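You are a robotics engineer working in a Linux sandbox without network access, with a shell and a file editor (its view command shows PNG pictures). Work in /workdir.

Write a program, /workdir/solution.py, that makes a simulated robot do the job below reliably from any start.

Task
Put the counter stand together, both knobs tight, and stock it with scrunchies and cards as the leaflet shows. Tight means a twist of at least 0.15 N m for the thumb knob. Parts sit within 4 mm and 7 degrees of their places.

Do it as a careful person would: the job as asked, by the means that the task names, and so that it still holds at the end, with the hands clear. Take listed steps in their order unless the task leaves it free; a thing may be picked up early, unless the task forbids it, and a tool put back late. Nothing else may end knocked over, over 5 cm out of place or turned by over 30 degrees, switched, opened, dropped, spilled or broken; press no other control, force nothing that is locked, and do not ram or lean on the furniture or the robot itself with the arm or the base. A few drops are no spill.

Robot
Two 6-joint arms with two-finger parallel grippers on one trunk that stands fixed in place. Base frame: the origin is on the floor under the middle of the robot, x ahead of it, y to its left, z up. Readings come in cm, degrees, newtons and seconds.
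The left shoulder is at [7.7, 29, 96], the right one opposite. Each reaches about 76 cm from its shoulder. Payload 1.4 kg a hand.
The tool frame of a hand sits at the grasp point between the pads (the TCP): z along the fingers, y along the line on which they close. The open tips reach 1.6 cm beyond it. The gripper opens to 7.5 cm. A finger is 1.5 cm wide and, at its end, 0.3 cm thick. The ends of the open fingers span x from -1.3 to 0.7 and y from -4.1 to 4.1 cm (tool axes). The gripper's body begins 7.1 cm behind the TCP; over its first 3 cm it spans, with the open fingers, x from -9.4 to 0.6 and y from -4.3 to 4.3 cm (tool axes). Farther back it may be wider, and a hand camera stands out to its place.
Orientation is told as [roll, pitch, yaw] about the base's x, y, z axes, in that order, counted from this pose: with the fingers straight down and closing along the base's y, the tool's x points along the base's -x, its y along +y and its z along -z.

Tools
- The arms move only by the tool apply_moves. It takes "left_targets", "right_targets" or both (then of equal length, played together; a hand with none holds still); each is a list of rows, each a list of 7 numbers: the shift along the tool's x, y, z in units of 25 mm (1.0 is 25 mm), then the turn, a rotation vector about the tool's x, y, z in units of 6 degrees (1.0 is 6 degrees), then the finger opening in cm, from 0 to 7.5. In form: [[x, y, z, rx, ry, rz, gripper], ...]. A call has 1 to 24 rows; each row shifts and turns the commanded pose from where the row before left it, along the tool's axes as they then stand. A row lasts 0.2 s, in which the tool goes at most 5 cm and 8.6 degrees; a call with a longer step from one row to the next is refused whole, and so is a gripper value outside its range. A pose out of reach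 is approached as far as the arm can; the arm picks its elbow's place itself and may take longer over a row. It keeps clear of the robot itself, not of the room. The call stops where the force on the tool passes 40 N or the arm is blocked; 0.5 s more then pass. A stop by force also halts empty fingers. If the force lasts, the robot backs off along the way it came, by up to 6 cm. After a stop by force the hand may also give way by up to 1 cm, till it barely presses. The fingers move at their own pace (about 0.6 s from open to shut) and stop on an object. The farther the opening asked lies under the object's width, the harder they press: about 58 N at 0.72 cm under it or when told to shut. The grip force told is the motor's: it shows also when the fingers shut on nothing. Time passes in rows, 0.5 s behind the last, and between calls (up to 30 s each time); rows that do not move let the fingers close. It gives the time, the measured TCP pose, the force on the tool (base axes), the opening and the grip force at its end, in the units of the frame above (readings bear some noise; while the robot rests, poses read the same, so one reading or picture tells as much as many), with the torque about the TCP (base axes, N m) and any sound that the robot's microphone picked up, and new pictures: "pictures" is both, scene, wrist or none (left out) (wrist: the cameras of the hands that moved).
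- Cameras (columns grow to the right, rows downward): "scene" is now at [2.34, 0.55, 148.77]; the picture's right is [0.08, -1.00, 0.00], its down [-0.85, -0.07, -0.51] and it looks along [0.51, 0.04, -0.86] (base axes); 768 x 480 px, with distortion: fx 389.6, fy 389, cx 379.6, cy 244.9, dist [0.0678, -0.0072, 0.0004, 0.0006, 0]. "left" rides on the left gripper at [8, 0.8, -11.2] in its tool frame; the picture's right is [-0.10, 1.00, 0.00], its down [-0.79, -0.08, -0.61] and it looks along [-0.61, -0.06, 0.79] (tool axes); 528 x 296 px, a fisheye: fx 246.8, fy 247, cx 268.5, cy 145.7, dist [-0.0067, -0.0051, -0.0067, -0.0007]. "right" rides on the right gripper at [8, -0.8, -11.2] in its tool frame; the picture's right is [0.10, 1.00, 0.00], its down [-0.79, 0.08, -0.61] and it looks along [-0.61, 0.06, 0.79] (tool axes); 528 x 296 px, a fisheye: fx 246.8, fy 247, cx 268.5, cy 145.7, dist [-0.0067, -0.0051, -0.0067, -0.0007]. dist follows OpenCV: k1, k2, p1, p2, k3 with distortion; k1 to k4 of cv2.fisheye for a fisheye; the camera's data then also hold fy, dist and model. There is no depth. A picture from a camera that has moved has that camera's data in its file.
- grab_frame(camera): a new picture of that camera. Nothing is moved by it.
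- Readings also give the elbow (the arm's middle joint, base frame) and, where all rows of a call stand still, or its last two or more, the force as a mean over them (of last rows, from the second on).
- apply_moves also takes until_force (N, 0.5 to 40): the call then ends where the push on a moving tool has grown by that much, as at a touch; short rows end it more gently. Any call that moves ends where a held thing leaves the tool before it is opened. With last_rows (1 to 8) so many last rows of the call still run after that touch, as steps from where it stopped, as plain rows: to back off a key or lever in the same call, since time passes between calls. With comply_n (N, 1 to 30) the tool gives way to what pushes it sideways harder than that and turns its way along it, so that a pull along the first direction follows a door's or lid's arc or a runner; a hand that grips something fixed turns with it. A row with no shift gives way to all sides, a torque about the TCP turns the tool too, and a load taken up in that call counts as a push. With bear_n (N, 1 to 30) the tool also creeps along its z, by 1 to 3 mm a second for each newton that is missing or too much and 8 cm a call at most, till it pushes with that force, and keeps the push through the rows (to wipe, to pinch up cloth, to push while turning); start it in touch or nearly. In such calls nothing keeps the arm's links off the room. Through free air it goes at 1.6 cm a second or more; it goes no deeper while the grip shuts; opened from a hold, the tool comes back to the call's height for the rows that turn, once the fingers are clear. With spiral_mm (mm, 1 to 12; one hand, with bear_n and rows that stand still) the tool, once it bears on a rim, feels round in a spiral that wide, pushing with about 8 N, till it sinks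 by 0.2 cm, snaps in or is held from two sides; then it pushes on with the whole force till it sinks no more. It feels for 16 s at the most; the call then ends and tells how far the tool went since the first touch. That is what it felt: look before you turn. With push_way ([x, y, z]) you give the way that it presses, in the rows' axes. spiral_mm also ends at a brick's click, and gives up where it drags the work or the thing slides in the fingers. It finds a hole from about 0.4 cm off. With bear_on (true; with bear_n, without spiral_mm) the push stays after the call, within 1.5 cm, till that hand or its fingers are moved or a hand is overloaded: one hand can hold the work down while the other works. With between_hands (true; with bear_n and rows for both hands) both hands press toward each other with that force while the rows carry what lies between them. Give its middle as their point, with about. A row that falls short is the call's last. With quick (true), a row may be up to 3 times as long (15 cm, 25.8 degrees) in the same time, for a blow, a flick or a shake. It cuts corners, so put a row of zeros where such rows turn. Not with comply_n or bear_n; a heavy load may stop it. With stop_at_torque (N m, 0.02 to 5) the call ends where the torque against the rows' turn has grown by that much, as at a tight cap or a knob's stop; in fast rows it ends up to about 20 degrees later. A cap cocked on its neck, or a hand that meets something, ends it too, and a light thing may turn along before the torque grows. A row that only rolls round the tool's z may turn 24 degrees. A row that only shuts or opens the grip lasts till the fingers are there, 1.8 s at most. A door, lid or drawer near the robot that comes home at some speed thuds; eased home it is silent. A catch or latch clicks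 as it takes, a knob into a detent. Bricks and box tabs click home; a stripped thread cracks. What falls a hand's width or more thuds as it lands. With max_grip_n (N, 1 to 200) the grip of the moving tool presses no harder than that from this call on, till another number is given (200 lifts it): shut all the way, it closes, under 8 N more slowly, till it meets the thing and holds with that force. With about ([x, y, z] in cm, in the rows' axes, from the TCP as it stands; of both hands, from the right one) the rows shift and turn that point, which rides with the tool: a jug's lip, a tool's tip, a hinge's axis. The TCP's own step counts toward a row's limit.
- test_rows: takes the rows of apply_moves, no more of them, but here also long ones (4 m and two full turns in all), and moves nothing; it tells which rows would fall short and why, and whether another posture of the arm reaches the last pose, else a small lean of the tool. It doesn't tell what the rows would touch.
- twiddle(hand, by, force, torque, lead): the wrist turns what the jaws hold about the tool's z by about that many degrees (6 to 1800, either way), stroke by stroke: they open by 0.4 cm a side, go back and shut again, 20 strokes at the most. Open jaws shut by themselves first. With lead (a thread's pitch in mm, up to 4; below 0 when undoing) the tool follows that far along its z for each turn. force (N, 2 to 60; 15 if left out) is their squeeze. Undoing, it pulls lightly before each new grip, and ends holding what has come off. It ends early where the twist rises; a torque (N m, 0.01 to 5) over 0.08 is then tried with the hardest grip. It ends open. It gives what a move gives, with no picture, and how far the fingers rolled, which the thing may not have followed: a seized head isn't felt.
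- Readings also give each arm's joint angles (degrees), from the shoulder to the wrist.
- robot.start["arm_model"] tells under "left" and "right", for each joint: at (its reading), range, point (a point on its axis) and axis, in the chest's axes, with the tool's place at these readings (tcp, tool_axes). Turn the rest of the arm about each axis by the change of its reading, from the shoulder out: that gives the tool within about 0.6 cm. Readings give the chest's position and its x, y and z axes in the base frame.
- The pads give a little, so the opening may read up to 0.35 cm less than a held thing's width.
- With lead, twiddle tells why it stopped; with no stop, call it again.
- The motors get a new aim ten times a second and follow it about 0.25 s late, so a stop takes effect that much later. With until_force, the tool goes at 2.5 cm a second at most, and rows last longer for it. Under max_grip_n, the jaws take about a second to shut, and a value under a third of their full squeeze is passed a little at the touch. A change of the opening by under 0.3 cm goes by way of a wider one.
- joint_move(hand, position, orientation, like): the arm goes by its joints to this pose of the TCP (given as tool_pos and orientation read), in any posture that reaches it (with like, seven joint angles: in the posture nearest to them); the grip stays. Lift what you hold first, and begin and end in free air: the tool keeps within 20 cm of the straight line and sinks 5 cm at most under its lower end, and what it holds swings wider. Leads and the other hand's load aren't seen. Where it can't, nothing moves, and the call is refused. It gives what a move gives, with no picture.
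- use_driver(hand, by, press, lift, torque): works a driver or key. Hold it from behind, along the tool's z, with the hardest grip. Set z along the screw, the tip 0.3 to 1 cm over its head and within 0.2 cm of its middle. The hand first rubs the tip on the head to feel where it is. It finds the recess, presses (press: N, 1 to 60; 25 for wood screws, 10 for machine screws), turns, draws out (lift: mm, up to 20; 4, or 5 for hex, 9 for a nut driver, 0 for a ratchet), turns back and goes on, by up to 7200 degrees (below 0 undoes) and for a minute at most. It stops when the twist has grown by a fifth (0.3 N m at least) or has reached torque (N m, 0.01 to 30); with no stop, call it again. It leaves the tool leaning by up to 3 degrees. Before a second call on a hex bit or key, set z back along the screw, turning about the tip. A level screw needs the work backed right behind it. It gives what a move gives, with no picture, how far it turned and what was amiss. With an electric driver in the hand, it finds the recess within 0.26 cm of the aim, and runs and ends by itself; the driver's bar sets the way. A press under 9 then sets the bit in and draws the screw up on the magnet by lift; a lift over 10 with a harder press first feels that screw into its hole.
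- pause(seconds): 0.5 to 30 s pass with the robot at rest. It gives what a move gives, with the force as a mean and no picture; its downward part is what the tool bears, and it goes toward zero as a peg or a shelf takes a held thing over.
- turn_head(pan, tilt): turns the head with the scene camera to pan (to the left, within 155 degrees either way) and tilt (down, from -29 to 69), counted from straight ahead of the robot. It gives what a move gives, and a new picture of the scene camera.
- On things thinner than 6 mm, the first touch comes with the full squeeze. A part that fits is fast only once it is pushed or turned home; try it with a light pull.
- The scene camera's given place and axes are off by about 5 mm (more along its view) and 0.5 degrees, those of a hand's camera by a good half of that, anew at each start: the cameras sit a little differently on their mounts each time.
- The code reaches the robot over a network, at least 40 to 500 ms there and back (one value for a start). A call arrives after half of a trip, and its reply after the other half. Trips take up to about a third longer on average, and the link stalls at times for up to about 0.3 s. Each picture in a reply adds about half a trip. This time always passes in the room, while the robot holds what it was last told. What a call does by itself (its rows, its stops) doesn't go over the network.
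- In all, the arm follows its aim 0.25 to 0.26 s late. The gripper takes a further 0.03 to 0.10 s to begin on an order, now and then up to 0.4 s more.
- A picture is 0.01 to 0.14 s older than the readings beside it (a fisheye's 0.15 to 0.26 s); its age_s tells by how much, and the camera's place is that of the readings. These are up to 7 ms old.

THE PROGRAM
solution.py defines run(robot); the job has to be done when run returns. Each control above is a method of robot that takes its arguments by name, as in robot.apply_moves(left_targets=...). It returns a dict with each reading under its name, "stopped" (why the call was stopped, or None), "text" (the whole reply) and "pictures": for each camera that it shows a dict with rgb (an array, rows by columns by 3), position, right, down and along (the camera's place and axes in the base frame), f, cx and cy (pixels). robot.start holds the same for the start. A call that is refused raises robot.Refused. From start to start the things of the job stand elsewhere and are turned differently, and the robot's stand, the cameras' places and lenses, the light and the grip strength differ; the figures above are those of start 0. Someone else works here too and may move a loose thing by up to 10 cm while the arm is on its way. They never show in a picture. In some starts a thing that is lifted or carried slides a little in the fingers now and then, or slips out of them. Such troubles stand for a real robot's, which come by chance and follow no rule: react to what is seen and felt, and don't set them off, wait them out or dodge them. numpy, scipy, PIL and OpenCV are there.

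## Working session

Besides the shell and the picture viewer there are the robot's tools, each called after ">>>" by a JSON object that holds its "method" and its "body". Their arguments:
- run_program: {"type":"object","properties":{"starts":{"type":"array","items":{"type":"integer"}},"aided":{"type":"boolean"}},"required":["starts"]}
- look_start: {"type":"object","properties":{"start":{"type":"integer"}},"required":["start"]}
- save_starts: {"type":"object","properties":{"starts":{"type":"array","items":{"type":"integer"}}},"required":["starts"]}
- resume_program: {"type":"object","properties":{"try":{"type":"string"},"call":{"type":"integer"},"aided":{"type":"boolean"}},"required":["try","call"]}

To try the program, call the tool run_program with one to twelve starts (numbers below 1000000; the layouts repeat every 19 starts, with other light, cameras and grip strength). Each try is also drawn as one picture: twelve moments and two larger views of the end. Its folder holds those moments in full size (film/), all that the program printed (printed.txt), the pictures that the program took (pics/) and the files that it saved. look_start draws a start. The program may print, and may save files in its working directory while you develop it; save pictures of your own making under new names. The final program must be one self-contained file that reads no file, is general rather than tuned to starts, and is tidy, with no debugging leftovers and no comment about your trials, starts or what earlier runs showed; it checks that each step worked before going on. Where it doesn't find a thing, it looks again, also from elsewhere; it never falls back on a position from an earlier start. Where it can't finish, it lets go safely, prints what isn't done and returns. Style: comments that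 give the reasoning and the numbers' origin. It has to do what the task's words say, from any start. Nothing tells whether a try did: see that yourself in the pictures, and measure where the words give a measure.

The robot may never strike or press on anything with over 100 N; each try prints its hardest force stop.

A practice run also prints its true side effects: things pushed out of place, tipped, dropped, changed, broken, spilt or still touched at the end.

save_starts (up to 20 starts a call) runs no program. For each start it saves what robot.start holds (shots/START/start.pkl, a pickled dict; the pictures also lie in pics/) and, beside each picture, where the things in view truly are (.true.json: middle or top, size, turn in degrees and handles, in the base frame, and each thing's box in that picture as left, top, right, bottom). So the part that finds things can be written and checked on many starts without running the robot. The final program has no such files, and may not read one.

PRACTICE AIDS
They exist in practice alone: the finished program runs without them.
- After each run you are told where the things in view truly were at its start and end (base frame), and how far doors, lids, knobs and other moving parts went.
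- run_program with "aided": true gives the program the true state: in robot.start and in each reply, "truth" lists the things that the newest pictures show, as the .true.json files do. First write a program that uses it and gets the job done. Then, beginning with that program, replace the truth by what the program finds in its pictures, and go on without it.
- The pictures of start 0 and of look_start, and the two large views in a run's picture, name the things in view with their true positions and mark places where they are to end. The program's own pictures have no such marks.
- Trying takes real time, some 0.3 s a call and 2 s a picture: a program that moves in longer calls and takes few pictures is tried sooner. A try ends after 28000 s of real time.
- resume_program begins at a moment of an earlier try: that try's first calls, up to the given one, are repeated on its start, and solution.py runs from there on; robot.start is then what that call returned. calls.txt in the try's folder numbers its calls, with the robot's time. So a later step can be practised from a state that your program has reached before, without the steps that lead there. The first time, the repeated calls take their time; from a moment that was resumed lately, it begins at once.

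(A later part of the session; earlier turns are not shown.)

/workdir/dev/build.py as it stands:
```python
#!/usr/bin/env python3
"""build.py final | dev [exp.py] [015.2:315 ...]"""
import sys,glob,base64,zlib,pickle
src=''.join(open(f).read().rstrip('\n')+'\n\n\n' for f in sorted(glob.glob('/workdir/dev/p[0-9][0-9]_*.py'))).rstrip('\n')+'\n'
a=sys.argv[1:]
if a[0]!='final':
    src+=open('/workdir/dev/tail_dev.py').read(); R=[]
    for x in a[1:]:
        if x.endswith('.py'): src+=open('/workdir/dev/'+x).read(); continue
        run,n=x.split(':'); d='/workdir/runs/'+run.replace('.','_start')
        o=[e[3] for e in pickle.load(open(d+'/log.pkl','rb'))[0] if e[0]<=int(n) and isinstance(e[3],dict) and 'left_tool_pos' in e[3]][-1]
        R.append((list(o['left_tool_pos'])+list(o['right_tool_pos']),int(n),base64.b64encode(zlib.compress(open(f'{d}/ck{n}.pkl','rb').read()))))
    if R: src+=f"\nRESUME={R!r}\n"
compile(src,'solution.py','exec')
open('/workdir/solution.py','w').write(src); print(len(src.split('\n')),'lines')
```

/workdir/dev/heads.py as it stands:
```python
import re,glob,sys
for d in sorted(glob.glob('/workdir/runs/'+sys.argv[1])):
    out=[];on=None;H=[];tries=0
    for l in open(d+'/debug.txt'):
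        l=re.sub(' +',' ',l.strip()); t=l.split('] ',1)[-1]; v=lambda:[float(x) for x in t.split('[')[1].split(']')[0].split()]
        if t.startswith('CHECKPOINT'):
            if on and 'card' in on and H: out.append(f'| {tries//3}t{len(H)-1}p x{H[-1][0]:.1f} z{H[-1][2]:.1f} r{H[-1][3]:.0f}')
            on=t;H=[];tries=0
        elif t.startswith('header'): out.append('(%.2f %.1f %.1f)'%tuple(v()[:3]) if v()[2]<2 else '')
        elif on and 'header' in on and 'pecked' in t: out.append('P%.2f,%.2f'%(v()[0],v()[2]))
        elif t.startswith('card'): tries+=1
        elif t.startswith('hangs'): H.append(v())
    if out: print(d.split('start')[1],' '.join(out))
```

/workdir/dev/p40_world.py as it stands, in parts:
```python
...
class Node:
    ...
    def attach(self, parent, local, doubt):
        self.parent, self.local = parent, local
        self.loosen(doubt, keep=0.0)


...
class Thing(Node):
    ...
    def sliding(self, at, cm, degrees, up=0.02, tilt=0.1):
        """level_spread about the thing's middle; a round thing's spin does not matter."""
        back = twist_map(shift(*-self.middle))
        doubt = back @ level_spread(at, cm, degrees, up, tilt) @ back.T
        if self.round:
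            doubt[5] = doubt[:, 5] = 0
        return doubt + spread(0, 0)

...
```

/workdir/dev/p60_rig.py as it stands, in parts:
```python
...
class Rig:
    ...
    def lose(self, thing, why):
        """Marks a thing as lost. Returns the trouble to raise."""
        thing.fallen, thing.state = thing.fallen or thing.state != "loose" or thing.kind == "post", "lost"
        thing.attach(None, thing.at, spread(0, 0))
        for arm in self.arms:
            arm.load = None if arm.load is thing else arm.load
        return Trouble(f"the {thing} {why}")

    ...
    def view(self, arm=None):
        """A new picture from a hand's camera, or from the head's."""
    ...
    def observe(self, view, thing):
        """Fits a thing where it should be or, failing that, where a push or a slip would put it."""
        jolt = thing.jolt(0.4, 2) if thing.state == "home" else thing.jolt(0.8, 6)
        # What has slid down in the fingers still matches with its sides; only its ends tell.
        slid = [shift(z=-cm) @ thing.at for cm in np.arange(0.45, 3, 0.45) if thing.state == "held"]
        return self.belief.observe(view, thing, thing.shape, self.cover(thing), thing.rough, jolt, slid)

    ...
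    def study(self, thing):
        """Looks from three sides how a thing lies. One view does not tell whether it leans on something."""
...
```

View /tmp/s.png

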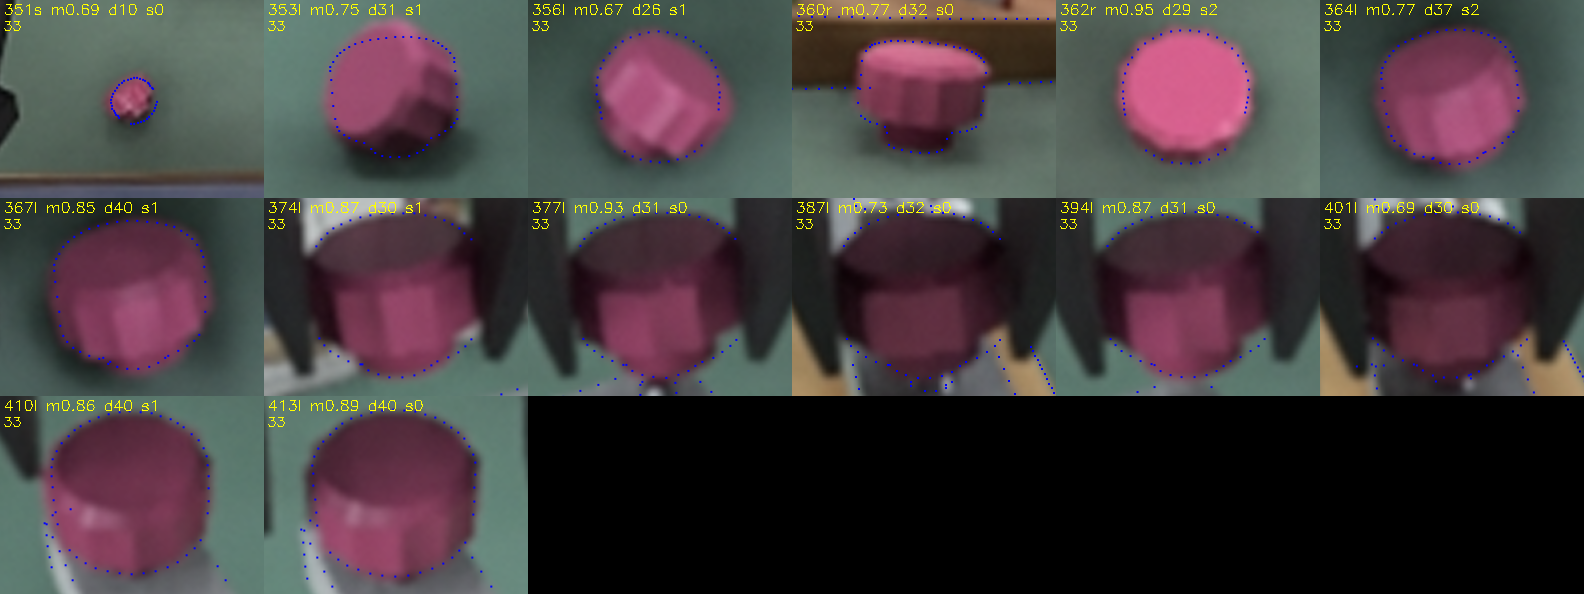

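```bash
cd /workdir/dev; ./E <<'E'
sub("""                thing.attach(None, at, thing.sliding(at, 0.3, 2))
                return
""","""                thing.attach(None, at, thing.sliding(at, 0.3, 2))
                if self.observe(self.view(arm), thing).match < (0.7 if thing.round else 0.5):
                    self.study(thing)
                return
""")
sub("""        self.observe(views[0], thing)
""","""        there = self.observe(views[0], thing).good
""")
sub("""            self.observe(views[-1], thing)
        if thing.kind == "knob":  # nearly a ball in outline, so all its ways to lie are tried in all views
""","""            there |= self.observe(views[-1], thing).good
        if not there:
            thing.fallen = True
            raise self.lose(thing, "does not lie as expected")
        if thing.kind == "knob" and len(views) == 3:  # nearly a ball in outline, so all its ways to lie are tried
""")
E
./build.py dev
```

```text
2419 lines
```

>>> {"method": "run_program", "body": {"starts": [43,44,45,46,47,48,49,50,51,52,53,40], "aided": true}}

```text
start 43: the program ran to its end; ended at 1394 s after 820 calls; force stops 0; side effects: none; picture: runs/040_start43/film.png
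truly, at the start (base frame, cm): stand plinth middle [54.2, 4.9, 75.3], turned -96.0 degrees; stand upright middle [23.2, 12.3, 74.8], turned 87.0 degrees; scrunchie post middle [36.8, 21.1, 78.4], turned -127.0 degrees; stand upright middle [31.8, 16.1, 74.8], turned 88.0 degrees; scrunchie post middle [39.7, 12.5, 78.4], turned -90.0 degrees; hook rail middle [36.4, -8.3, 75.3], turned -78.0 degrees; header card middle [61.6, -34.2, 77.6], turned -99.0 degrees; hang card middle [52.4, -37.0, 78.8], turned -99.0 degrees; hang card middle [47.3, -27.6, 78.8], turned -99.0 degrees; hang card middle [45.9, -35.9, 78.8], turned -99.0 degrees; hang card middle [53.8, -28.7, 78.8], turned -99.0 degrees; stand scrunchie middle [62.7, 32.2, 74.7], turned -117.0 degrees; stand scrunchie middle [32.1, 33.9, 74.7], turned -12.0 degrees; stand scrunchie middle [52.0, 35.0, 74.7], turned 167.0 degrees; stand scrunchie middle [39.7, 52.5, 74.7], turned -103.0 degrees; stand scrunchie middle [57.8, 53.4, 74.7], turned -43.0 degrees
truly, at the end (base frame, cm): stand plinth middle [40.4, 1.6, 75.3], turned -95.0 degrees; stand upright middle [44.1, 12.8, 83.4], turned -7.0 degrees; scrunchie post middle [40.1, 19.2, 79.2], turned -126.0 degrees; stand upright middle [42.2, -10.1, 83.4], turned -8.0 degrees; scrunchie post middle [37.3, -15.9, 79.2], turned -95.0 degrees; hook rail middle [40.6, 1.5, 90.9], turned -95.0 degrees; header card middle [43.3, 1.2, 94.2], turned -95.0 degrees; hang card middle [52.1, -37.2, 78.8], turned -101.0 degrees; hang card middle [31.1, 17.3, 74.4], turned -14.0 degrees; hang card middle [46.3, -36.1, 78.8], turned -101.0 degrees; hang card middle [54.4, -29.3, 78.8], turned -101.0 degrees; stand scrunchie middle [40.4, 19.1, 77.3], turned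 -134.0 degrees; stand scrunchie middle [40.3, 19.1, 78.7], turned -75.0 degrees; stand scrunchie middle [37.4, -15.9, 80.1], turned 116.0 degrees; stand scrunchie middle [37.4, -16.1, 77.3], turned 179.0 degrees; stand scrunchie middle [37.6, -16.0, 78.7], turned -107.0 degrees
Not done: orange card, green card, red card, blue card.

start 44: the program ran to its end; ended at 1917 s after 945 calls; force stops 0; side effects: none; picture: runs/040_start44/film.png
truly, at the start (base frame, cm): stand plinth middle [53.3, 9.9, 75.3], turned -89.0 degrees; stand upright middle [31.1, 28.4, 74.8], turned 75.0 degrees; scrunchie post middle [43.4, 25.2, 78.4], turned -92.0 degrees; stand upright middle [38.4, 29.0, 74.8], turned 97.0 degrees; scrunchie post middle [39.5, 15.4, 78.4], turned -98.0 degrees; hook rail middle [39.3, -1.0, 75.3], turned -85.0 degrees; header card middle [61.0, -26.9, 77.6], turned -83.0 degrees; hang card middle [52.9, -32.1, 78.8], turned -83.0 degrees; hang card middle [45.4, -24.5, 78.8], turned -83.0 degrees; hang card middle [46.3, -32.8, 78.8], turned -83.0 degrees; hang card middle [51.9, -23.7, 78.8], turned -83.0 degrees; stand scrunchie middle [54.4, 40.1, 74.7], turned -156.0 degrees; stand scrunchie middle [30.2, 42.7, 74.7], turned 144.0 degrees; stand scrunchie middle [49.5, 53.8, 74.7], turned 90.0 degrees; stand scrunchie middle [30.4, 52.6, 74.7], turned -149.0 degrees; stand scrunchie middle [65.2, 47.5, 74.7], turned -175.0 degrees
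truly, at the end (base frame, cm): stand plinth middle [39.1, 4.6, 75.3], turned -89.0 degrees; stand upright middle [42.1, -6.9, 83.4], turned -2.0 degrees; scrunchie post middle [37.5, -13.0, 79.2], turned -133.0 degrees; stand upright middle [41.8, 16.1, 83.4], turned -2.0 degrees; scrunchie post middle [37.1, 22.1, 79.2], turned -80.0 degrees; hook rail middle [39.2, 4.6, 90.9], turned -90.0 degrees; header card middle [42.1, 4.6, 94.2], turned -90.0 degrees; hang card middle [37.7, 12.5, 87.9], turned -89.0 degrees; hang card middle [38.0, 7.2, 87.9], turned -90.0 degrees; hang card middle [38.0, 2.1, 87.9], turned -90.0 degrees; hang card middle [38.1, -3.2, 87.9], turned -90.0 degrees; stand scrunchie middle [37.0, 22.2, 77.3], turned 159.0 degrees; stand scrunchie middle [37.2, 22.0, 78.7], turned 66.0 degrees; stand scrunchie middle [37.2, 22.0, 80.1], turned 30.0 degrees; stand scrunchie middle [37.7, -13.0, 77.3], turned 92.0 degrees; stand scrunchie middle [37.6, -13.1, 78.7], turned 141.0 degrees
The stand is built and stocked.

start 45: the program ran to its end; ended at 1646 s after 974 calls; force stops 1, the hardest at 40 N; side effects: none; picture: runs/040_start45/film.png
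truly, at the start (base frame, cm): stand plinth middle [64.0, -0.6, 75.3], turned -83.0 degrees; stand upright middle [37.7, 11.5, 74.8], turned 95.0 degrees; scrunchie post middle [53.1, 4.8, 78.4], turned -126.0 degrees; stand upright middle [42.5, 13.7, 74.8], turned 93.0 degrees; scrunchie post middle [48.5, 10.4, 78.4], turned -111.0 degrees; hook rail middle [45.1, -10.1, 75.3], turned -91.0 degrees; header card middle [65.6, -33.4, 77.6], turned -91.0 degrees; hang card middle [56.9, -37.4, 78.8], turned -91.0 degrees; hang card middle [50.4, -28.9, 78.8], turned -91.0 degrees; hang card middle [50.3, -37.3, 78.8], turned -91.0 degrees; hang card middle [57.0, -29.0, 78.8], turned -91.0 degrees; stand scrunchie middle [45.7, 37.8, 74.7], turned -81.0 degrees; stand scrunchie middle [40.3, 28.7, 74.7], turned 80.0 degrees; stand scrunchie middle [67.6, 37.2, 74.7], turned 36.0 degrees; stand scrunchie middle [39.1, 46.9, 74.7], turned 151.0 degrees; stand scrunchie middle [54.0, 47.2, 74.7], turned 134.0 degrees
truly, at the end (base frame, cm): stand plinth middle [39.8, 2.5, 75.3], turned -85.0 degrees; stand upright middle [41.5, 14.3, 83.4], turned 3.0 degrees; scrunchie post middle [39.6, -15.1, 79.2], turned -137.0 degrees; stand upright middle [43.6, -8.7, 83.4], turned 2.0 degrees; scrunchie post middle [36.5, 19.9, 79.2], turned -94.0 degrees; hook rail middle [39.9, 2.6, 90.9], turned -85.0 degrees; header card middle [42.5, 2.7, 94.2], turned -85.0 degrees; hang card middle [38.1, 10.2, 87.9], turned -85.0 degrees; hang card middle [38.4, 5.1, 87.9], turned -84.0 degrees; hang card middle [38.7, -0.1, 87.9], turned -85.0 degrees; hang card middle [39.3, -5.2, 87.9], turned -85.0 degrees; stand scrunchie middle [36.4, 19.9, 77.3], turned -138.0 degrees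; stand scrunchie middle [36.8, 19.7, 78.7], turned 68.0 degrees; stand scrunchie middle [39.6, -15.4, 80.1], turned -6.0 degrees; stand scrunchie middle [39.7, -15.3, 77.3], turned 93.0 degrees; stand scrunchie middle [39.9, -15.2, 78.7], turned 92.0 degrees
The stand is built and stocked.

start 46: the program ran to its end; ended at 1459 s after 908 calls; force stops 0; side effects: none; picture: runs/040_start46/film.png
truly, at the start (base frame, cm): stand plinth middle [51.8, -1.0, 75.3], turned -84.0 degrees; stand upright middle [23.3, 12.6, 74.8], turned 91.0 degrees; scrunchie post middle [39.6, 16.7, 78.4], turned -109.0 degrees; stand upright middle [32.9, 13.8, 74.8], turned 96.0 degrees; scrunchie post middle [41.6, 10.0, 78.4], turned -92.0 degrees; hook rail middle [33.3, -10.0, 75.3], turned -90.0 degrees; header card middle [49.6, -36.9, 77.6], turned -103.0 degrees; hang card middle [40.3, -39.1, 78.8], turned -103.0 degrees; hang card middle [35.7, -29.4, 78.8], turned -103.0 degrees; hang card middle [33.8, -37.6, 78.8], turned -103.0 degrees; hang card middle [42.1, -30.9, 78.8], turned -103.0 degrees; stand scrunchie middle [50.5, 44.7, 74.7], turned -4.0 degrees; stand scrunchie middle [29.6, 28.0, 74.7], turned 32.0 degrees; stand scrunchie middle [62.7, 29.0, 74.7], turned 112.0 degrees; stand scrunchie middle [36.1, 47.6, 74.7], turned 64.0 degrees; stand scrunchie middle [67.5, 39.9, 74.7], turned -25.0 degrees
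truly, at the end (base frame, cm): stand plinth middle [39.9, 2.1, 75.3], turned -86.0 degrees; stand upright middle [42.0, 13.7, 83.4], turned 1.0 degrees; scrunchie post middle [37.1, 19.5, 79.2], turned -102.0 degrees; stand upright middle [43.4, -9.2, 83.4], turned -89.0 degrees; scrunchie post middle [39.2, -15.6, 79.2], turned -117.0 degrees; hook rail middle [40.0, 2.0, 90.9], turned -86.0 degrees; header card middle [42.8, 2.1, 94.2], turned -86.0 degrees; hang card middle [38.2, 9.8, 87.9], turned -86.0 degrees; hang card middle [38.3, 4.6, 87.9], turned -86.0 degrees; hang card middle [38.9, -0.6, 87.9], turned -87.0 degrees; hang card middle [39.1, -5.8, 87.9], turned -86.0 degrees; stand scrunchie middle [37.0, 19.4, 77.3], turned -75.0 degrees; stand scrunchie middle [37.2, 19.4, 78.7], turned 21.0 degrees; stand scrunchie middle [39.4, -15.5, 80.1], turned 84.0 degrees; stand scrunchie middle [39.5, -15.8, 77.3], turned 8.0 degrees; stand scrunchie middle [39.5, -15.8, 78.7], turned -66.0 degrees
The stand is built and stocked.

start 47: the program ran to its end; ended at 1670 s after 977 calls; force stops 0; side effects: none; picture: runs/040_start47/film.png
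truly, at the start (base frame, cm): stand plinth middle [63.6, 3.1, 75.3], turned -86.0 degrees; stand upright middle [35.7, 24.4, 74.8], turned 93.0 degrees; scrunchie post middle [60.1, 28.0, 78.4], turned -127.0 degrees; stand upright middle [40.4, 21.6, 74.8], turned 97.0 degrees; scrunchie post middle [49.5, 18.3, 78.4], turned -97.0 degrees; hook rail middle [45.5, -5.1, 75.3], turned -69.0 degrees; header card middle [63.6, -28.5, 77.6], turned -90.0 degrees; hang card middle [55.0, -32.7, 78.8], turned -90.0 degrees; hang card middle [48.4, -24.3, 78.8], turned -90.0 degrees; hang card middle [48.4, -32.7, 78.8], turned -90.0 degrees; hang card middle [55.0, -24.3, 78.8], turned -90.0 degrees; stand scrunchie middle [71.4, 43.7, 74.7], turned -120.0 degrees; stand scrunchie middle [40.5, 38.4, 74.7], turned -174.0 degrees; stand scrunchie middle [65.1, 33.7, 74.7], turned -88.0 degrees; stand scrunchie middle [45.7, 52.0, 74.7], turned -106.0 degrees; stand scrunchie middle [61.6, 49.2, 74.7], turned -63.0 degrees
truly, at the end (base frame, cm): stand plinth middle [40.0, 2.7, 75.3], turned -86.0 degrees; stand upright middle [41.9, 14.4, 83.4], turned 2.0 degrees; scrunchie post middle [39.5, -14.9, 79.2], turned -157.0 degrees; stand upright middle [43.6, -8.5, 83.4], turned 1.0 degrees; scrunchie post middle [36.9, 20.2, 79.2], turned -95.0 degrees; hook rail middle [40.1, 2.9, 90.9], turned -86.0 degrees; header card middle [42.7, 3.0, 94.2], turned -86.0 degrees; hang card middle [38.2, 10.6, 87.9], turned -86.0 degrees; hang card middle [38.6, 5.4, 87.9], turned -86.0 degrees; hang card middle [38.9, 0.2, 87.9], turned -85.0 degrees; hang card middle [39.2, -5.0, 87.9], turned -86.0 degrees; stand scrunchie middle [37.2, 20.1, 77.3], turned -138.0 degrees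; stand scrunchie middle [37.1, 19.9, 78.7], turned 137.0 degrees; stand scrunchie middle [39.5, -15.0, 80.1], turned -124.0 degrees; stand scrunchie middle [39.8, -14.9, 77.3], turned -166.0 degrees; stand scrunchie middle [39.6, -15.1, 78.7], turned -105.0 degrees
The stand is built and stocked.

start 48: the program ran to its end; ended at 1530 s after 935 calls; force stops 0; side effects: none; picture: runs/040_start48/film.png
truly, at the start (base frame, cm): stand plinth middle [56.3, 2.6, 75.3], turned 85.0 degrees; stand upright middle [31.3, 11.4, 74.8], turned 80.0 degrees; scrunchie post middle [44.1, 21.9, 78.4], turned -100.0 degrees; stand upright middle [39.5, 19.4, 74.8], turned 93.0 degrees; scrunchie post middle [44.1, 14.1, 78.4], turned -119.0 degrees; hook rail middle [41.5, -4.9, 75.3], turned -88.0 degrees; header card middle [53.3, -30.7, 77.6], turned -96.0 degrees; hang card middle [44.3, -34.0, 78.8], turned -96.0 degrees; hang card middle [38.5, -25.0, 78.8], turned -96.0 degrees; hang card middle [37.7, -33.3, 78.8], turned -96.0 degrees; hang card middle [45.1, -25.7, 78.8], turned -96.0 degrees; stand scrunchie middle [67.5, 51.6, 74.7], turned -139.0 degrees; stand scrunchie middle [38.9, 36.6, 74.7], turned 44.0 degrees; stand scrunchie middle [31.2, 51.7, 74.7], turned -85.0 degrees; stand scrunchie middle [54.3, 53.3, 74.7], turned -89.0 degrees; stand scrunchie middle [69.6, 34.1, 74.7], turned -76.0 degrees
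truly, at the end (base frame, cm): stand plinth middle [41.7, 2.8, 75.3], turned -88.0 degrees; stand upright middle [44.0, 14.4, 83.4], turned -180.0 degrees; scrunchie post middle [40.7, -14.9, 79.2], turned 94.0 degrees; stand upright middle [45.0, -8.6, 83.4], turned -179.0 degrees; scrunchie post middle [39.1, 20.3, 79.2], turned 35.0 degrees; hook rail middle [41.8, 2.7, 90.9], turned -87.0 degrees; header card middle [44.4, 2.8, 94.2], turned -87.0 degrees; hang card middle [39.9, 10.5, 87.9], turned -87.0 degrees; hang card middle [40.3, 5.3, 87.9], turned -87.0 degrees; hang card middle [40.6, 0.1, 87.9], turned -88.0 degrees; hang card middle [40.8, -5.1, 87.9], turned -87.0 degrees; stand scrunchie middle [39.4, 20.3, 77.3], turned -167.0 degrees; stand scrunchie middle [39.2, 20.2, 78.7], turned 2.0 degrees; stand scrunchie middle [39.2, 20.1, 80.1], turned -160.0 degrees; stand scrunchie middle [40.9, -15.0, 77.3], turned -146.0 degrees; stand scrunchie middle [41.0, -15.1, 78.7], turned -103.0 degrees
The stand is built and stocked.

start 49: the program ran to its end; ended at 1495 s after 932 calls; force stops 0; side effects: none; picture: runs/040_start49/film.png
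truly, at the start (base frame, cm): stand plinth middle [58.8, -0.4, 75.3], turned -92.0 degrees; stand upright middle [31.7, 17.4, 74.8], turned 87.0 degrees; scrunchie post middle [45.8, 17.8, 78.4], turned -91.0 degrees; stand upright middle [38.5, 16.1, 74.8], turned 106.0 degrees; scrunchie post middle [47.7, 3.7, 78.4], turned -94.0 degrees; hook rail middle [40.6, -9.7, 75.3], turned -90.0 degrees; header card middle [57.7, -32.9, 77.6], turned -87.0 degrees; hang card middle [49.4, -37.6, 78.8], turned -87.0 degrees; hang card middle [42.3, -29.6, 78.8], turned -87.0 degrees; hang card middle [42.8, -38.0, 78.8], turned -87.0 degrees; hang card middle [48.9, -29.2, 78.8], turned -87.0 degrees; stand scrunchie middle [39.9, 30.2, 74.7], turned 70.0 degrees; stand scrunchie middle [64.8, 26.3, 74.7], turned 3.0 degrees; stand scrunchie middle [71.3, 41.8, 74.7], turned 74.0 degrees; stand scrunchie middle [36.9, 45.4, 74.7], turned -39.0 degrees; stand scrunchie middle [54.4, 48.5, 74.7], turned -121.0 degrees
truly, at the end (base frame, cm): stand plinth middle [40.9, 2.9, 75.3], turned -90.0 degrees; stand upright middle [43.6, 14.5, 83.4], turned -1.0 degrees; scrunchie post middle [39.0, 20.5, 79.2], turned -92.0 degrees; stand upright middle [43.7, -8.5, 83.4], turned -3.0 degrees; scrunchie post middle [39.2, -14.8, 79.2], turned -103.0 degrees; hook rail middle [41.0, 2.9, 90.9], turned -90.0 degrees; header card middle [43.9, 2.8, 94.2], turned -90.0 degrees; hang card middle [39.6, 10.7, 87.9], turned -89.0 degrees; hang card middle [39.6, 5.5, 87.9], turned -89.0 degrees; hang card middle [39.5, 0.2, 87.9], turned -88.0 degrees; hang card middle [39.8, -5.0, 87.9], turned -90.0 degrees; stand scrunchie middle [39.0, 20.3, 77.3], turned 24.0 degrees;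 stand scrunchie middle [39.2, 20.5, 78.7], turned -14.0 degrees; stand scrunchie middle [39.2, -14.8, 80.1], turned 9.0 degrees; stand scrunchie middle [39.5, -14.9, 77.3], turned -101.0 degrees; stand scrunchie middle [39.6, -14.9, 78.7], turned -171.0 degrees
The stand is built and stocked.

start 50: the program ran to its end; ended at 1748 s after 943 calls; force stops 0; side effects: none; picture: runs/040_start50/film.png
truly, at the start (base frame, cm): stand plinth middle [56.7, 12.6, 75.3], turned -92.0 degrees; stand upright middle [29.4, 26.4, 74.8], turned 79.0 degrees; scrunchie post middle [47.1, 28.8, 78.4], turned -72.0 degrees; stand upright middle [37.8, 28.9, 74.8], turned 78.0 degrees; scrunchie post middle [40.2, 17.1, 78.4], turned -83.0 degrees; hook rail middle [33.6, -0.3, 75.3], turned -113.0 degrees; header card middle [65.9, -24.8, 77.6], turned -60.0 degrees; hang card middle [60.5, -32.7, 78.8], turned -60.0 degrees; hang card middle [50.6, -28.7, 78.8], turned -60.0 degrees; hang card middle [54.8, -36.0, 78.8], turned -60.0 degrees; hang card middle [56.3, -25.4, 78.8], turned -60.0 degrees; stand scrunchie middle [60.4, 62.6, 74.7], turned 63.0 degrees; stand scrunchie middle [56.2, 39.2, 74.7], turned -3.0 degrees; stand scrunchie middle [67.3, 50.6, 74.7], turned 103.0 degrees; stand scrunchie middle [42.8, 58.4, 74.7], turned 6.0 degrees; stand scrunchie middle [55.8, 52.0, 74.7], turned -137.0 degrees
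truly, at the end (base frame, cm): stand plinth middle [41.7, 3.4, 75.3], turned -90.0 degrees; stand upright middle [44.6, 14.9, 83.4], turned -3.0 degrees; scrunchie post middle [39.8, -14.2, 79.2], turned -105.0 degrees; stand upright middle [44.4, -8.1, 83.4], turned -3.0 degrees; scrunchie post middle [40.1, 21.0, 79.2], turned -90.0 degrees; hook rail middle [41.8, 3.5, 90.9], turned -90.0 degrees; header card middle [44.7, 3.5, 94.2], turned -91.0 degrees; hang card middle [40.8, 11.4, 87.9], turned -90.0 degrees; hang card middle [40.8, 6.1, 87.9], turned -90.0 degrees; hang card middle [40.9, 0.9, 87.9], turned -90.0 degrees; hang card middle [40.5, -4.3, 87.9], turned -90.0 degrees; stand scrunchie middle [40.4, 21.0, 77.3], turned 19.0 degrees; stand scrunchie middle [40.5, 20.9, 78.7], turned -40.0 degrees; stand scrunchie middle [40.0, -14.5, 80.1], turned 41.0 degrees; stand scrunchie middle [40.1, -14.2, 77.3], turned -69.0 degrees; stand scrunchie middle [40.1, -14.2, 78.7], turned 161.0 degrees
The stand is built and stocked.

start 51: the program ran to its end; ended at 1789 s after 915 calls; force stops 0; side effects: none; picture: runs/040_start51/film.png
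truly, at the start (base frame, cm): stand plinth middle [56.9, 2.8, 75.3], turned -92.0 degrees; stand upright middle [30.5, 21.2, 74.8], turned 100.0 degrees; scrunchie post middle [45.6, 24.4, 78.4], turned -59.0 degrees; stand upright middle [39.0, 22.3, 74.8], turned 95.0 degrees; scrunchie post middle [47.5, 15.3, 78.4], turned -110.0 degrees; hook rail middle [31.6, -4.8, 75.3], turned -71.0 degrees; header card middle [52.7, -30.1, 77.6], turned -95.0 degrees; hang card middle [43.7, -33.6, 78.8], turned -95.0 degrees; hang card middle [37.8, -24.7, 78.8], turned -95.0 degrees; hang card middle [37.1, -33.0, 78.8], turned -95.0 degrees; hang card middle [44.4, -25.2, 78.8], turned -95.0 degrees; stand scrunchie middle [50.4, 39.3, 74.7], turned -82.0 degrees; stand scrunchie middle [40.9, 40.1, 74.7], turned -173.0 degrees; stand scrunchie middle [67.8, 29.8, 74.7], turned 26.0 degrees; stand scrunchie middle [39.7, 52.0, 74.7], turned -35.0 degrees; stand scrunchie middle [51.1, 48.6, 74.7], turned -78.0 degrees
truly, at the end (base frame, cm): stand plinth middle [39.5, 3.8, 75.3], turned -90.0 degrees; stand upright middle [42.2, 15.3, 83.4], turned -2.0 degrees; scrunchie post middle [37.6, 21.4, 79.2], turned -80.0 degrees; stand upright middle [42.4, -7.6, 83.4], turned -3.0 degrees; scrunchie post middle [37.8, -13.8, 79.2], turned -134.0 degrees; hook rail middle [39.6, 3.9, 90.9], turned -89.0 degrees; header card middle [42.3, 3.9, 94.2], turned -90.0 degrees; hang card middle [38.0, 11.6, 87.9], turned -90.0 degrees; hang card middle [38.2, 6.5, 87.9], turned -90.0 degrees; hang card middle [38.5, 1.2, 87.9], turned -89.0 degrees; hang card middle [38.3, -3.9, 87.9], turned -90.0 degrees; stand scrunchie middle [37.6, 21.3, 77.3], turned -153.0 degrees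; stand scrunchie middle [37.9, 21.2, 78.7], turned 130.0 degrees; stand scrunchie middle [38.1, -14.0, 80.1], turned -2.0 degrees; stand scrunchie middle [38.1, -14.0, 77.3], turned -94.0 degrees; stand scrunchie middle [38.1, -13.8, 78.7], turned -137.0 degrees
The stand is built and stocked.

start 52: the program ran to its end; ended at 1696 s after 927 calls; force stops 0; side effects: none; picture: runs/040_start52/film.png
truly, at the start (base frame, cm): stand plinth middle [58.1, 4.4, 75.3], turned -98.0 degrees; stand upright middle [30.5, 19.5, 74.8], turned 83.0 degrees; scrunchie post middle [42.4, 20.8, 78.4], turned -96.0 degrees; stand upright middle [38.2, 19.1, 74.8], turned 95.0 degrees; scrunchie post middle [45.0, 14.5, 78.4], turned -66.0 degrees; hook rail middle [36.1, -5.2, 75.3], turned 105.0 degrees; header card middle [62.3, -28.5, 77.6], turned -88.0 degrees; hang card middle [53.8, -33.0, 78.8], turned -88.0 degrees; hang card middle [46.9, -24.8, 78.8], turned -88.0 degrees; hang card middle [47.2, -33.2, 78.8], turned -88.0 degrees; hang card middle [53.5, -24.6, 78.8], turned -88.0 degrees; stand scrunchie middle [47.2, 33.7, 74.7], turned -174.0 degrees; stand scrunchie middle [52.1, 54.5, 74.7], turned -50.0 degrees; stand scrunchie middle [62.6, 49.0, 74.7], turned -114.0 degrees; stand scrunchie middle [35.7, 40.0, 74.7], turned 53.0 degrees; stand scrunchie middle [48.0, 42.9, 74.7], turned -13.0 degrees
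truly, at the end (base frame, cm): stand plinth middle [40.5, 3.1, 75.3], turned -94.0 degrees; stand upright middle [44.1, 14.3, 83.4], turned -6.0 degrees; scrunchie post middle [40.0, 20.7, 79.2], turned -94.0 degrees; stand upright middle [42.5, -8.6, 83.4], turned -7.0 degrees; scrunchie post middle [37.4, -14.3, 79.2], turned -74.0 degrees; hook rail middle [40.6, 3.1, 90.9], turned -94.0 degrees; header card middle [43.5, 2.9, 94.2], turned -94.0 degrees; hang card middle [40.1, 11.0, 87.9], turned -94.0 degrees; hang card middle [39.5, 5.7, 87.9], turned -95.0 degrees; hang card middle [39.2, 0.6, 87.9], turned -94.0 degrees; hang card middle [39.0, -4.6, 87.9], turned -94.0 degrees; stand scrunchie middle [39.9, 20.8, 77.3], turned 136.0 degrees; stand scrunchie middle [40.2, 20.6, 78.7], turned -98.0 degrees; stand scrunchie middle [37.5, -14.4, 80.1], turned -178.0 degrees; stand scrunchie middle [37.5, -14.3, 77.3], turned 4.0 degrees; stand scrunchie middle [37.6, -14.6, 78.7], turned -63.0 degrees
The stand is built and stocked.

start 53: the program ran to its end; ended at 1706 s after 1000 calls; force stops 0; side effects: none; picture: runs/040_start53/film.png
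truly, at the start (base frame, cm): stand plinth middle [63.8, 13.0, 75.3], turned -88.0 degrees; stand upright middle [36.2, 21.4, 74.8], turned 98.0 degrees; scrunchie post middle [54.3, 25.7, 78.4], turned -59.0 degrees; stand upright middle [44.7, 23.3, 74.8], turned 89.0 degrees; scrunchie post middle [53.0, 9.4, 78.4], turned -87.0 degrees; hook rail middle [42.1, -2.5, 75.3], turned -88.0 degrees; header card middle [68.4, -31.7, 77.6], turned -114.0 degrees; hang card middle [58.8, -31.9, 78.8], turned -114.0 degrees; hang card middle [56.2, -21.5, 78.8], turned -114.0 degrees; hang card middle [52.7, -29.2, 78.8], turned -114.0 degrees; hang card middle [62.2, -24.3, 78.8], turned -114.0 degrees; stand scrunchie middle [55.3, 43.5, 74.7], turned -65.0 degrees; stand scrunchie middle [37.7, 35.6, 74.7], turned -25.0 degrees; stand scrunchie middle [67.9, 43.6, 74.7], turned 6.0 degrees; stand scrunchie middle [47.8, 52.9, 74.7], turned -53.0 degrees; stand scrunchie middle [74.6, 59.0, 74.7], turned 5.0 degrees
truly, at the end (base frame, cm): stand plinth middle [39.8, 4.1, 75.3], turned -90.0 degrees; stand upright middle [42.5, 15.6, 83.4], turned -2.0 degrees; scrunchie post middle [37.9, 21.6, 79.2], turned -74.0 degrees; stand upright middle [42.7, -7.4, 83.4], turned -3.0 degrees; scrunchie post middle [38.1, -13.5, 79.2], turned -77.0 degrees; hook rail middle [39.9, 4.0, 90.9], turned -89.0 degrees; header card middle [42.8, 4.0, 94.2], turned -89.0 degrees; hang card middle [38.6, 11.8, 87.9], turned -90.0 degrees; hang card middle [38.8, 6.5, 87.9], turned -90.0 degrees; hang card middle [38.6, 1.4, 87.9], turned -89.0 degrees; hang card middle [38.8, -3.8, 87.9], turned -89.0 degrees; stand scrunchie middle [38.0, 21.5, 77.3], turned -108.0 degrees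; stand scrunchie middle [38.0, 21.6, 78.7], turned -83.0 degrees; stand scrunchie middle [38.1, -13.7, 80.1], turned -39.0 degrees; stand scrunchie middle [38.1, -13.6, 77.3], turned -113.0 degrees; stand scrunchie middle [38.5, -13.6, 78.7], turned -46.0 degrees
The stand is built and stocked.

start 40: the program ran to its end; ended at 1587 s after 963 calls; force stops 0; side effects: none; picture: runs/040_start40/film.png
truly, at the start (base frame, cm): stand plinth middle [58.5, 2.9, 75.3], turned -91.0 degrees; stand upright middle [34.8, 21.4, 74.8], turned 108.0 degrees; scrunchie post middle [48.4, 18.5, 78.4], turned -80.0 degrees; stand upright middle [42.7, 19.6, 74.8], turned 81.0 degrees; scrunchie post middle [49.3, 8.5, 78.4], turned -81.0 degrees; hook rail middle [43.8, -7.4, 75.3], turned -89.0 degrees; header card middle [56.9, -30.7, 77.6], turned -89.0 degrees; hang card middle [48.4, -35.1, 78.8], turned -89.0 degrees; hang card middle [41.6, -26.9, 78.8], turned -89.0 degrees; hang card middle [41.8, -35.3, 78.8], turned -89.0 degrees; hang card middle [48.2, -26.7, 78.8], turned -89.0 degrees; stand scrunchie middle [56.2, 52.5, 74.7], turned -40.0 degrees; stand scrunchie middle [38.3, 36.2, 74.7], turned -157.0 degrees; stand scrunchie middle [71.6, 34.3, 74.7], turned -112.0 degrees; stand scrunchie middle [46.5, 48.5, 74.7], turned -1.0 degrees; stand scrunchie middle [73.7, 47.8, 74.7], turned -117.0 degrees
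truly, at the end (base frame, cm): stand plinth middle [42.1, 1.7, 75.3], turned -91.0 degrees; stand upright middle [45.0, 13.2, 83.4], turned -3.0 degrees; scrunchie post middle [40.5, 19.3, 79.2], turned -91.0 degrees; stand upright middle [44.7, -9.8, 83.4], turned -4.0 degrees; scrunchie post middle [40.1, -15.9, 79.2], turned -103.0 degrees; hook rail middle [42.2, 1.7, 90.9], turned -91.0 degrees; header card middle [44.7, 1.7, 94.2], turned -91.0 degrees; hang card middle [41.0, 9.6, 87.9], turned -91.0 degrees; hang card middle [40.8, 4.4, 87.9], turned -90.0 degrees; hang card middle [40.8, -0.8, 87.9], turned -91.0 degrees; hang card middle [40.9, -5.9, 87.9], turned -91.0 degrees; stand scrunchie middle [40.8, 19.2, 77.3], turned -86.0 degrees; stand scrunchie middle [40.7, 19.0, 78.7], turned 146.0 degrees; stand scrunchie middle [40.1, -16.0, 80.1], turned -158.0 degrees; stand scrunchie middle [40.4, -16.1, 77.3], turned -63.0 degrees; stand scrunchie middle [40.4, -16.1, 78.7], turned -154.0 degrees
The stand is built and stocked.
```

```bash
cd /workdir/runs; R=$(ls | tail -1 | cut -c1-3); for d in ${R}_*; do echo $d; grep -E "TROUBLE|Error|fallen|left the tool" $d/debug.txt | cut -c1-150; done; cd ../dev; python3 heads.py "$R*" | cut -c1-330
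```

```text
040_start40
[177 301s] TROUBLE the pink knob is not where it was
040_start43
[807 1368s]   > apply_moves heard: thud | stopped in row 6 (right hand): the held thing left the tool; the commanded pose is now the measured one
[807 1368s] TROUBLE the orange card slipped out
[816 1383s] fallen orange card [30.71 17.95 74.34] [0.22 0.97 0.04] [([43.3, 1.2, 94.2], [91.2, 97.2], -95.0), ([52.1, -37.2, 78.8], [74.6, 83.1], -10
[816 1383s] TROUBLE no way to move the orange card
[818 1390s] TROUBLE no way to move the orange card
[819 1390s] TROUBLE no way to move the orange card
[820 1390s] TROUBLE no way to move the orange card
040_start44
[88 181s] TROUBLE the white upright slipped out
[98 205s] fallen white upright [38.03 29.75 74.87] [ 0.14 -0.99 -0.  ] [([31.1, 28.4, 74.8], [74.0, 75.6], 75.0), ([38.3, 28.7, 74.8], [74.0, 75.6], 9
040_start45
[800 1342s] TROUBLE the right arm does not reach
040_start46
[205 351s] TROUBLE the purple scrunchie is not where it was
040_start47
040_start48
[144 238s] TROUBLE the white rail is not where it was
040_start49
040_start50
040_start51
040_start52
040_start53
[815 1384s] TROUBLE the right arm does not reach
40   (0.00 -0.0 -0.0) (-0.04 -0.0 0.0) | 1t1p x-0.0 z-0.0 r-3 | 1t1p x0.1 z-0.0 r-2 | 1t1p x0.1 z0.1 r-5 | 1t1p x0.0 z-0.0 r-5
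43   (-0.00 -0.0 0.0) (0.00 0.0 -0.0)
44   (-0.02 -0.1 -0.1) (-0.03 -0.1 -0.1) | 1t1p x0.2 z-0.0 r-1 | 1t1p x0.2 z-0.0 r-5 | 1t1p x-0.1 z0.1 r-4 | 1t1p x-0.0 z0.1 r-1
45   (0.01 -0.1 -0.0) (0.00 -0.0 -0.0) | 1t1p x0.1 z-0.0 r-5 | 1t1p x0.1 z-0.1 r-5 | 1t2p x0.2 z-0.1 r4 | 1t1p x0.1 z0.0 r-4
46   (0.00 -0.1 -0.0) (-0.02 -0.1 -0.1) | 1t1p x-0.0 z-0.0 r-1 | 1t1p x0.1 z-0.0 r-2 | 1t1p x0.1 z0.0 r-1 | 1t1p x0.1 z0.0 r-2
47   (-0.06 -0.1 -0.1) (0.01 -0.1 0.0) | 1t1p x0.1 z-0.0 r-5 | 1t1p x0.1 z-0.0 r-5 | 1t1p x0.2 z-0.0 r-5 | 1t1p x0.0 z-0.0 r-1
48   (0.03 -0.1 -0.0) (0.02 -0.0 -0.0) | 1t1p x0.0 z-0.0 r-2 | 1t1p x0.1 z-0.0 r-2 | 1t1p x-0.2 z0.0 r-4 | 1t1p x0.1 z0.1 r-2
49   (-0.03 -0.1 -0.0) (-0.04 -0.1 -0.0) | 1t1p x0.0 z-0.0 r-2 | 1t1p x-0.1 z-0.1 r1 | 1t1p x-0.0 z0.0 r-3 | 1t1p x0.2 z-0.0 r2
50   (-0.04 0.0 -0.0) (-0.00 -0.0 -0.0) | 1t1p x0.3 z0.1 r0 | 1t1p x0.3 z0.1 r3 | 1t1p x0.1 z0.1 r-4 | 1t1p x-0.0 z0.1 r2
51   (-0.02 -0.1 -0.0) (0.00 -0.0 -0.0) | 1t1p x-0.0 z-0.0 r-0 | 1t1p x0.3 z-0.0 r2 | 1t1p x-0.2 z-0.0 r4 | 1t1p x-0.0 z0.1 r6
52   (-0.02 -0.0 0.0) (0.00 -0.0 -0.0) | 1t1p x0.1 z0.1 r-1 | 1t1p x-0.0 z0.1 r-1 | 1t1p x0.2 z0.1 r-2 | 1t1p x0.1 z0.1 r3
53   (-0.00 -0.1 -0.1) (0.02 -0.0 -0.0) | 2t1p x0.3 z0.0 r6 | 1t1p x0.0 z-0.0 r-0 | 1t1p x0.1 z0.1 r-3 | 1t1p x-0.1 z0.1 r2
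```

```bash
cd /workdir/dev; grep -h -i "stopped\|heard" /workdir/runs/040_*/debug.txt | cut -c1-220 | head -20; grep -l "force" /workdir/runs/040_*/debug.txt; ./D 040.45 770 822 170 | grep -v felt; ./D 040.53 790 830 170 | grep -v felt; grep -h touched /workdir/runs/040_*/debug.txt | tr -s ' ' | cut -d' ' -f5-9 | cut -d']' -f1 | tr '\n' ';'; grep -h hangs /workdir/runs/040_start5[13]/debug.txt | tr -s ' ' | cut -c1-200
```

```text
[807 1368s]   > apply_moves heard: thud | stopped in row 6 (right hand): the held thing left the tool; the commanded pose is now the measured one
[801 1345s]   > apply_moves stopped in row 6 (right hand): the force on the tool passed its limit at 40 N (the readings are from after the stop); the commanded pose is now the measured one
/workdir/runs/040_start45/debug.txt
[780] CHECKPOINT header
[789] slid red card [-5.05 0.72] -24.0 [ 0.01 -0.04 0.33] [ 7.9 -2.5 1.9]
[793] rack [-0.08 0.2 -0.02 0.07 0.16 2.02] [([60.1, -35.2, 77.6], [74.6, 80.6], -113.0), ([50.4, -35.9, 78.8], [74.6, 83.1], -113.0), ([47.7, -25.6, 78.8], [74.6, 83.1],
[793] CHECKPOINT presented
[800] TROUBLE the right arm does not reach
[801] > apply_moves stopped in row 6 (right hand): the force on the tool passed its limit at 40 N (the readings are from after the stop); the commanded pose is now the me
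[804] CHECKPOINT header
[804] CHECKPOINT presented
[819] header [-0. 0.7 3.2 8.22 0.37 -0.26] [([42.8, 2.3, 97.4], [93.5, 101.3], -85.0)] [([39.9, 2.6, 91.0], [89.6, 92.3], -85.0)]
[822] header [ 0.25 0.01 2.75 7.9 -0.3 0.06] [([43.0, 2.3, 97.0], [93.1, 101.0], -85.0)] [([39.9, 2.6, 91.0], [89.6, 92.3], -85.0)]
[793] CHECKPOINT header
[803] slid orange card [-3.15 -0.32] -12.0 [0.29 0.16 0.18] [ 2.3 -2.1 1.8]
[807] rack [0.44 0.36 0.02 0.05 0.04 2.12] [([65.3, -31.8, 77.6], [74.6, 80.6], -124.0), ([55.8, -30.4, 78.8], [74.6, 83.1], -124.0), ([54.6, -19.3, 78.8], [74.6, 83.1], 
[807] CHECKPOINT presented
[815] TROUBLE the right arm does not reach
[819] CHECKPOINT header
[828] slid red card [-1.39 0.27] -4.0 [ 0.18 -0.08 -0.01] [ 7.7 -1.9 2.2]
rail [-0.13 -0.05 -0.18;knob [-0.02 -0.05 -0.02;rail [-0.04 -0.2 0.14;knob [-0. -0.08 -0.07;rail [-0.11 -0.1 0.03;knob [-0.18 -0.18 0.01;upright [ 0.02 -0.18 0.32;rail [-0.3 0.05 0.11;knob [ 0.19 -0.33 -0.4;rail [-0.1 -0.19 -0.01;knob [0.06 0.04 0.05;rail [-0.06 -0.02 -0.06;scrunchie [-0.06 -0.11 0.14;knob [0.18 0.05 0.01;rail [-0.19 -0. -0.12;knob [-0.06 -0.07 -0.05;rail [-0.2 0.26 0. ;knob [ 0.11 -0.06 0.07;rail [-0.13 -0.02 0.01;knob [-0. -0.15 -0. ;rail [-0.16 -0.06 0.04;knob [-0.22 -0.17 -0.08;knob [-0.05 -0.13 -0.04;rail [-0.25 -0.21 -0.01;knob [ 0. -0.03 -0.05;rail [-0.22 0.08 0.13;scrunchie [-0.31 -0.17 -0.38;knob [-0.08 0.14 -0.08;knob [0.23 0.02 0.08;[819 1582s] hangs [-1.15 0.01 -0.09 0.32 -0.84 0.27] [([36.9, 6.4, 87.9], [83.7, 92.2], -89.0)]
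[825 1596s] hangs [-0.02 0.01 -0.01 -0.28 -0.8 -1.03] [([38.2, 6.5, 87.9], [83.7, 92.2], -90.0)]
[847 1639s] hangs [-1.13 0.04 -0.08 1.02 -0.89 0.04] [([37.1, 1.2, 87.9], [83.6, 92.2], -89.0)]
[853 1655s] hangs [ 0.31 0.16 -0.04 2.11 -0.91 -0.31] [([38.5, 1.3, 87.9], [83.6, 92.3], -89.0)]
[878 1709s] hangs [-1.27 0.22 -0.11 2.94 -0.87 0.5 ] [([36.8, 11.7, 87.9], [83.6, 92.3], -89.0)]
[884 1724s] hangs [-0.2 0.2 -0.03 4.46 -0.39 -0.14] [([38.0, 11.6, 87.9], [83.5, 92.3], -90.0)]
[905 1766s] hangs [-1.15 0.17 0.14 4.05 0.51 0.37] [([37.2, -4.0, 87.9], [83.5, 92.3], -89.0)]
[911 1780s] hangs [-0.03 0.32 0.14 5.85 -0.41 -0.49] [([38.3, -3.9, 87.9], [83.4, 92.4], -90.0)]
[907 1541s] hangs [-1.2 -0. -0.08 -0.09 -0.42 -0.18] [([37.3, 6.6, 87.9], [83.7, 92.2], -89.0)]
[913 1554s] hangs [ 0.31 0.38 0.02 5.98 -0.53 0.18] [([38.9, 6.6, 87.9], [83.5, 92.4], -90.0)]
[934 1588s] hangs [-1.19 0.04 -0.03 -0.02 -0.13 -0.15] [([37.3, 1.4, 87.9], [83.7, 92.2], -89.0)]
[940 1602s] hangs [ 0.01 0.05 -0.01 -0.02 -0.41 -0.62] [([38.6, 1.4, 87.9], [83.7, 92.2], -89.0)]
[962 1638s] hangs [-1.16 0. 0. -0.71 0.19 0.34] [([37.3, 11.8, 87.9], [83.7, 92.2], -89.0)]
[968 1650s] hangs [ 0.05 -0.12 0.06 -2.84 0.38 -1.04] [([38.6, 11.9, 87.9], [83.6, 92.3], -90.0)]
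[990 1686s] hangs [-1.13 0.02 0.1 0.55 0.83 -0.96] [([37.7, -3.9, 87.9], [83.7, 92.2], -90.0)]
[996 1698s] hangs [-0.05 0.09 0.14 1.94 0.52 -0.9 ] [([38.8, -3.8, 87.9], [83.6, 92.3], -89.0)]
```

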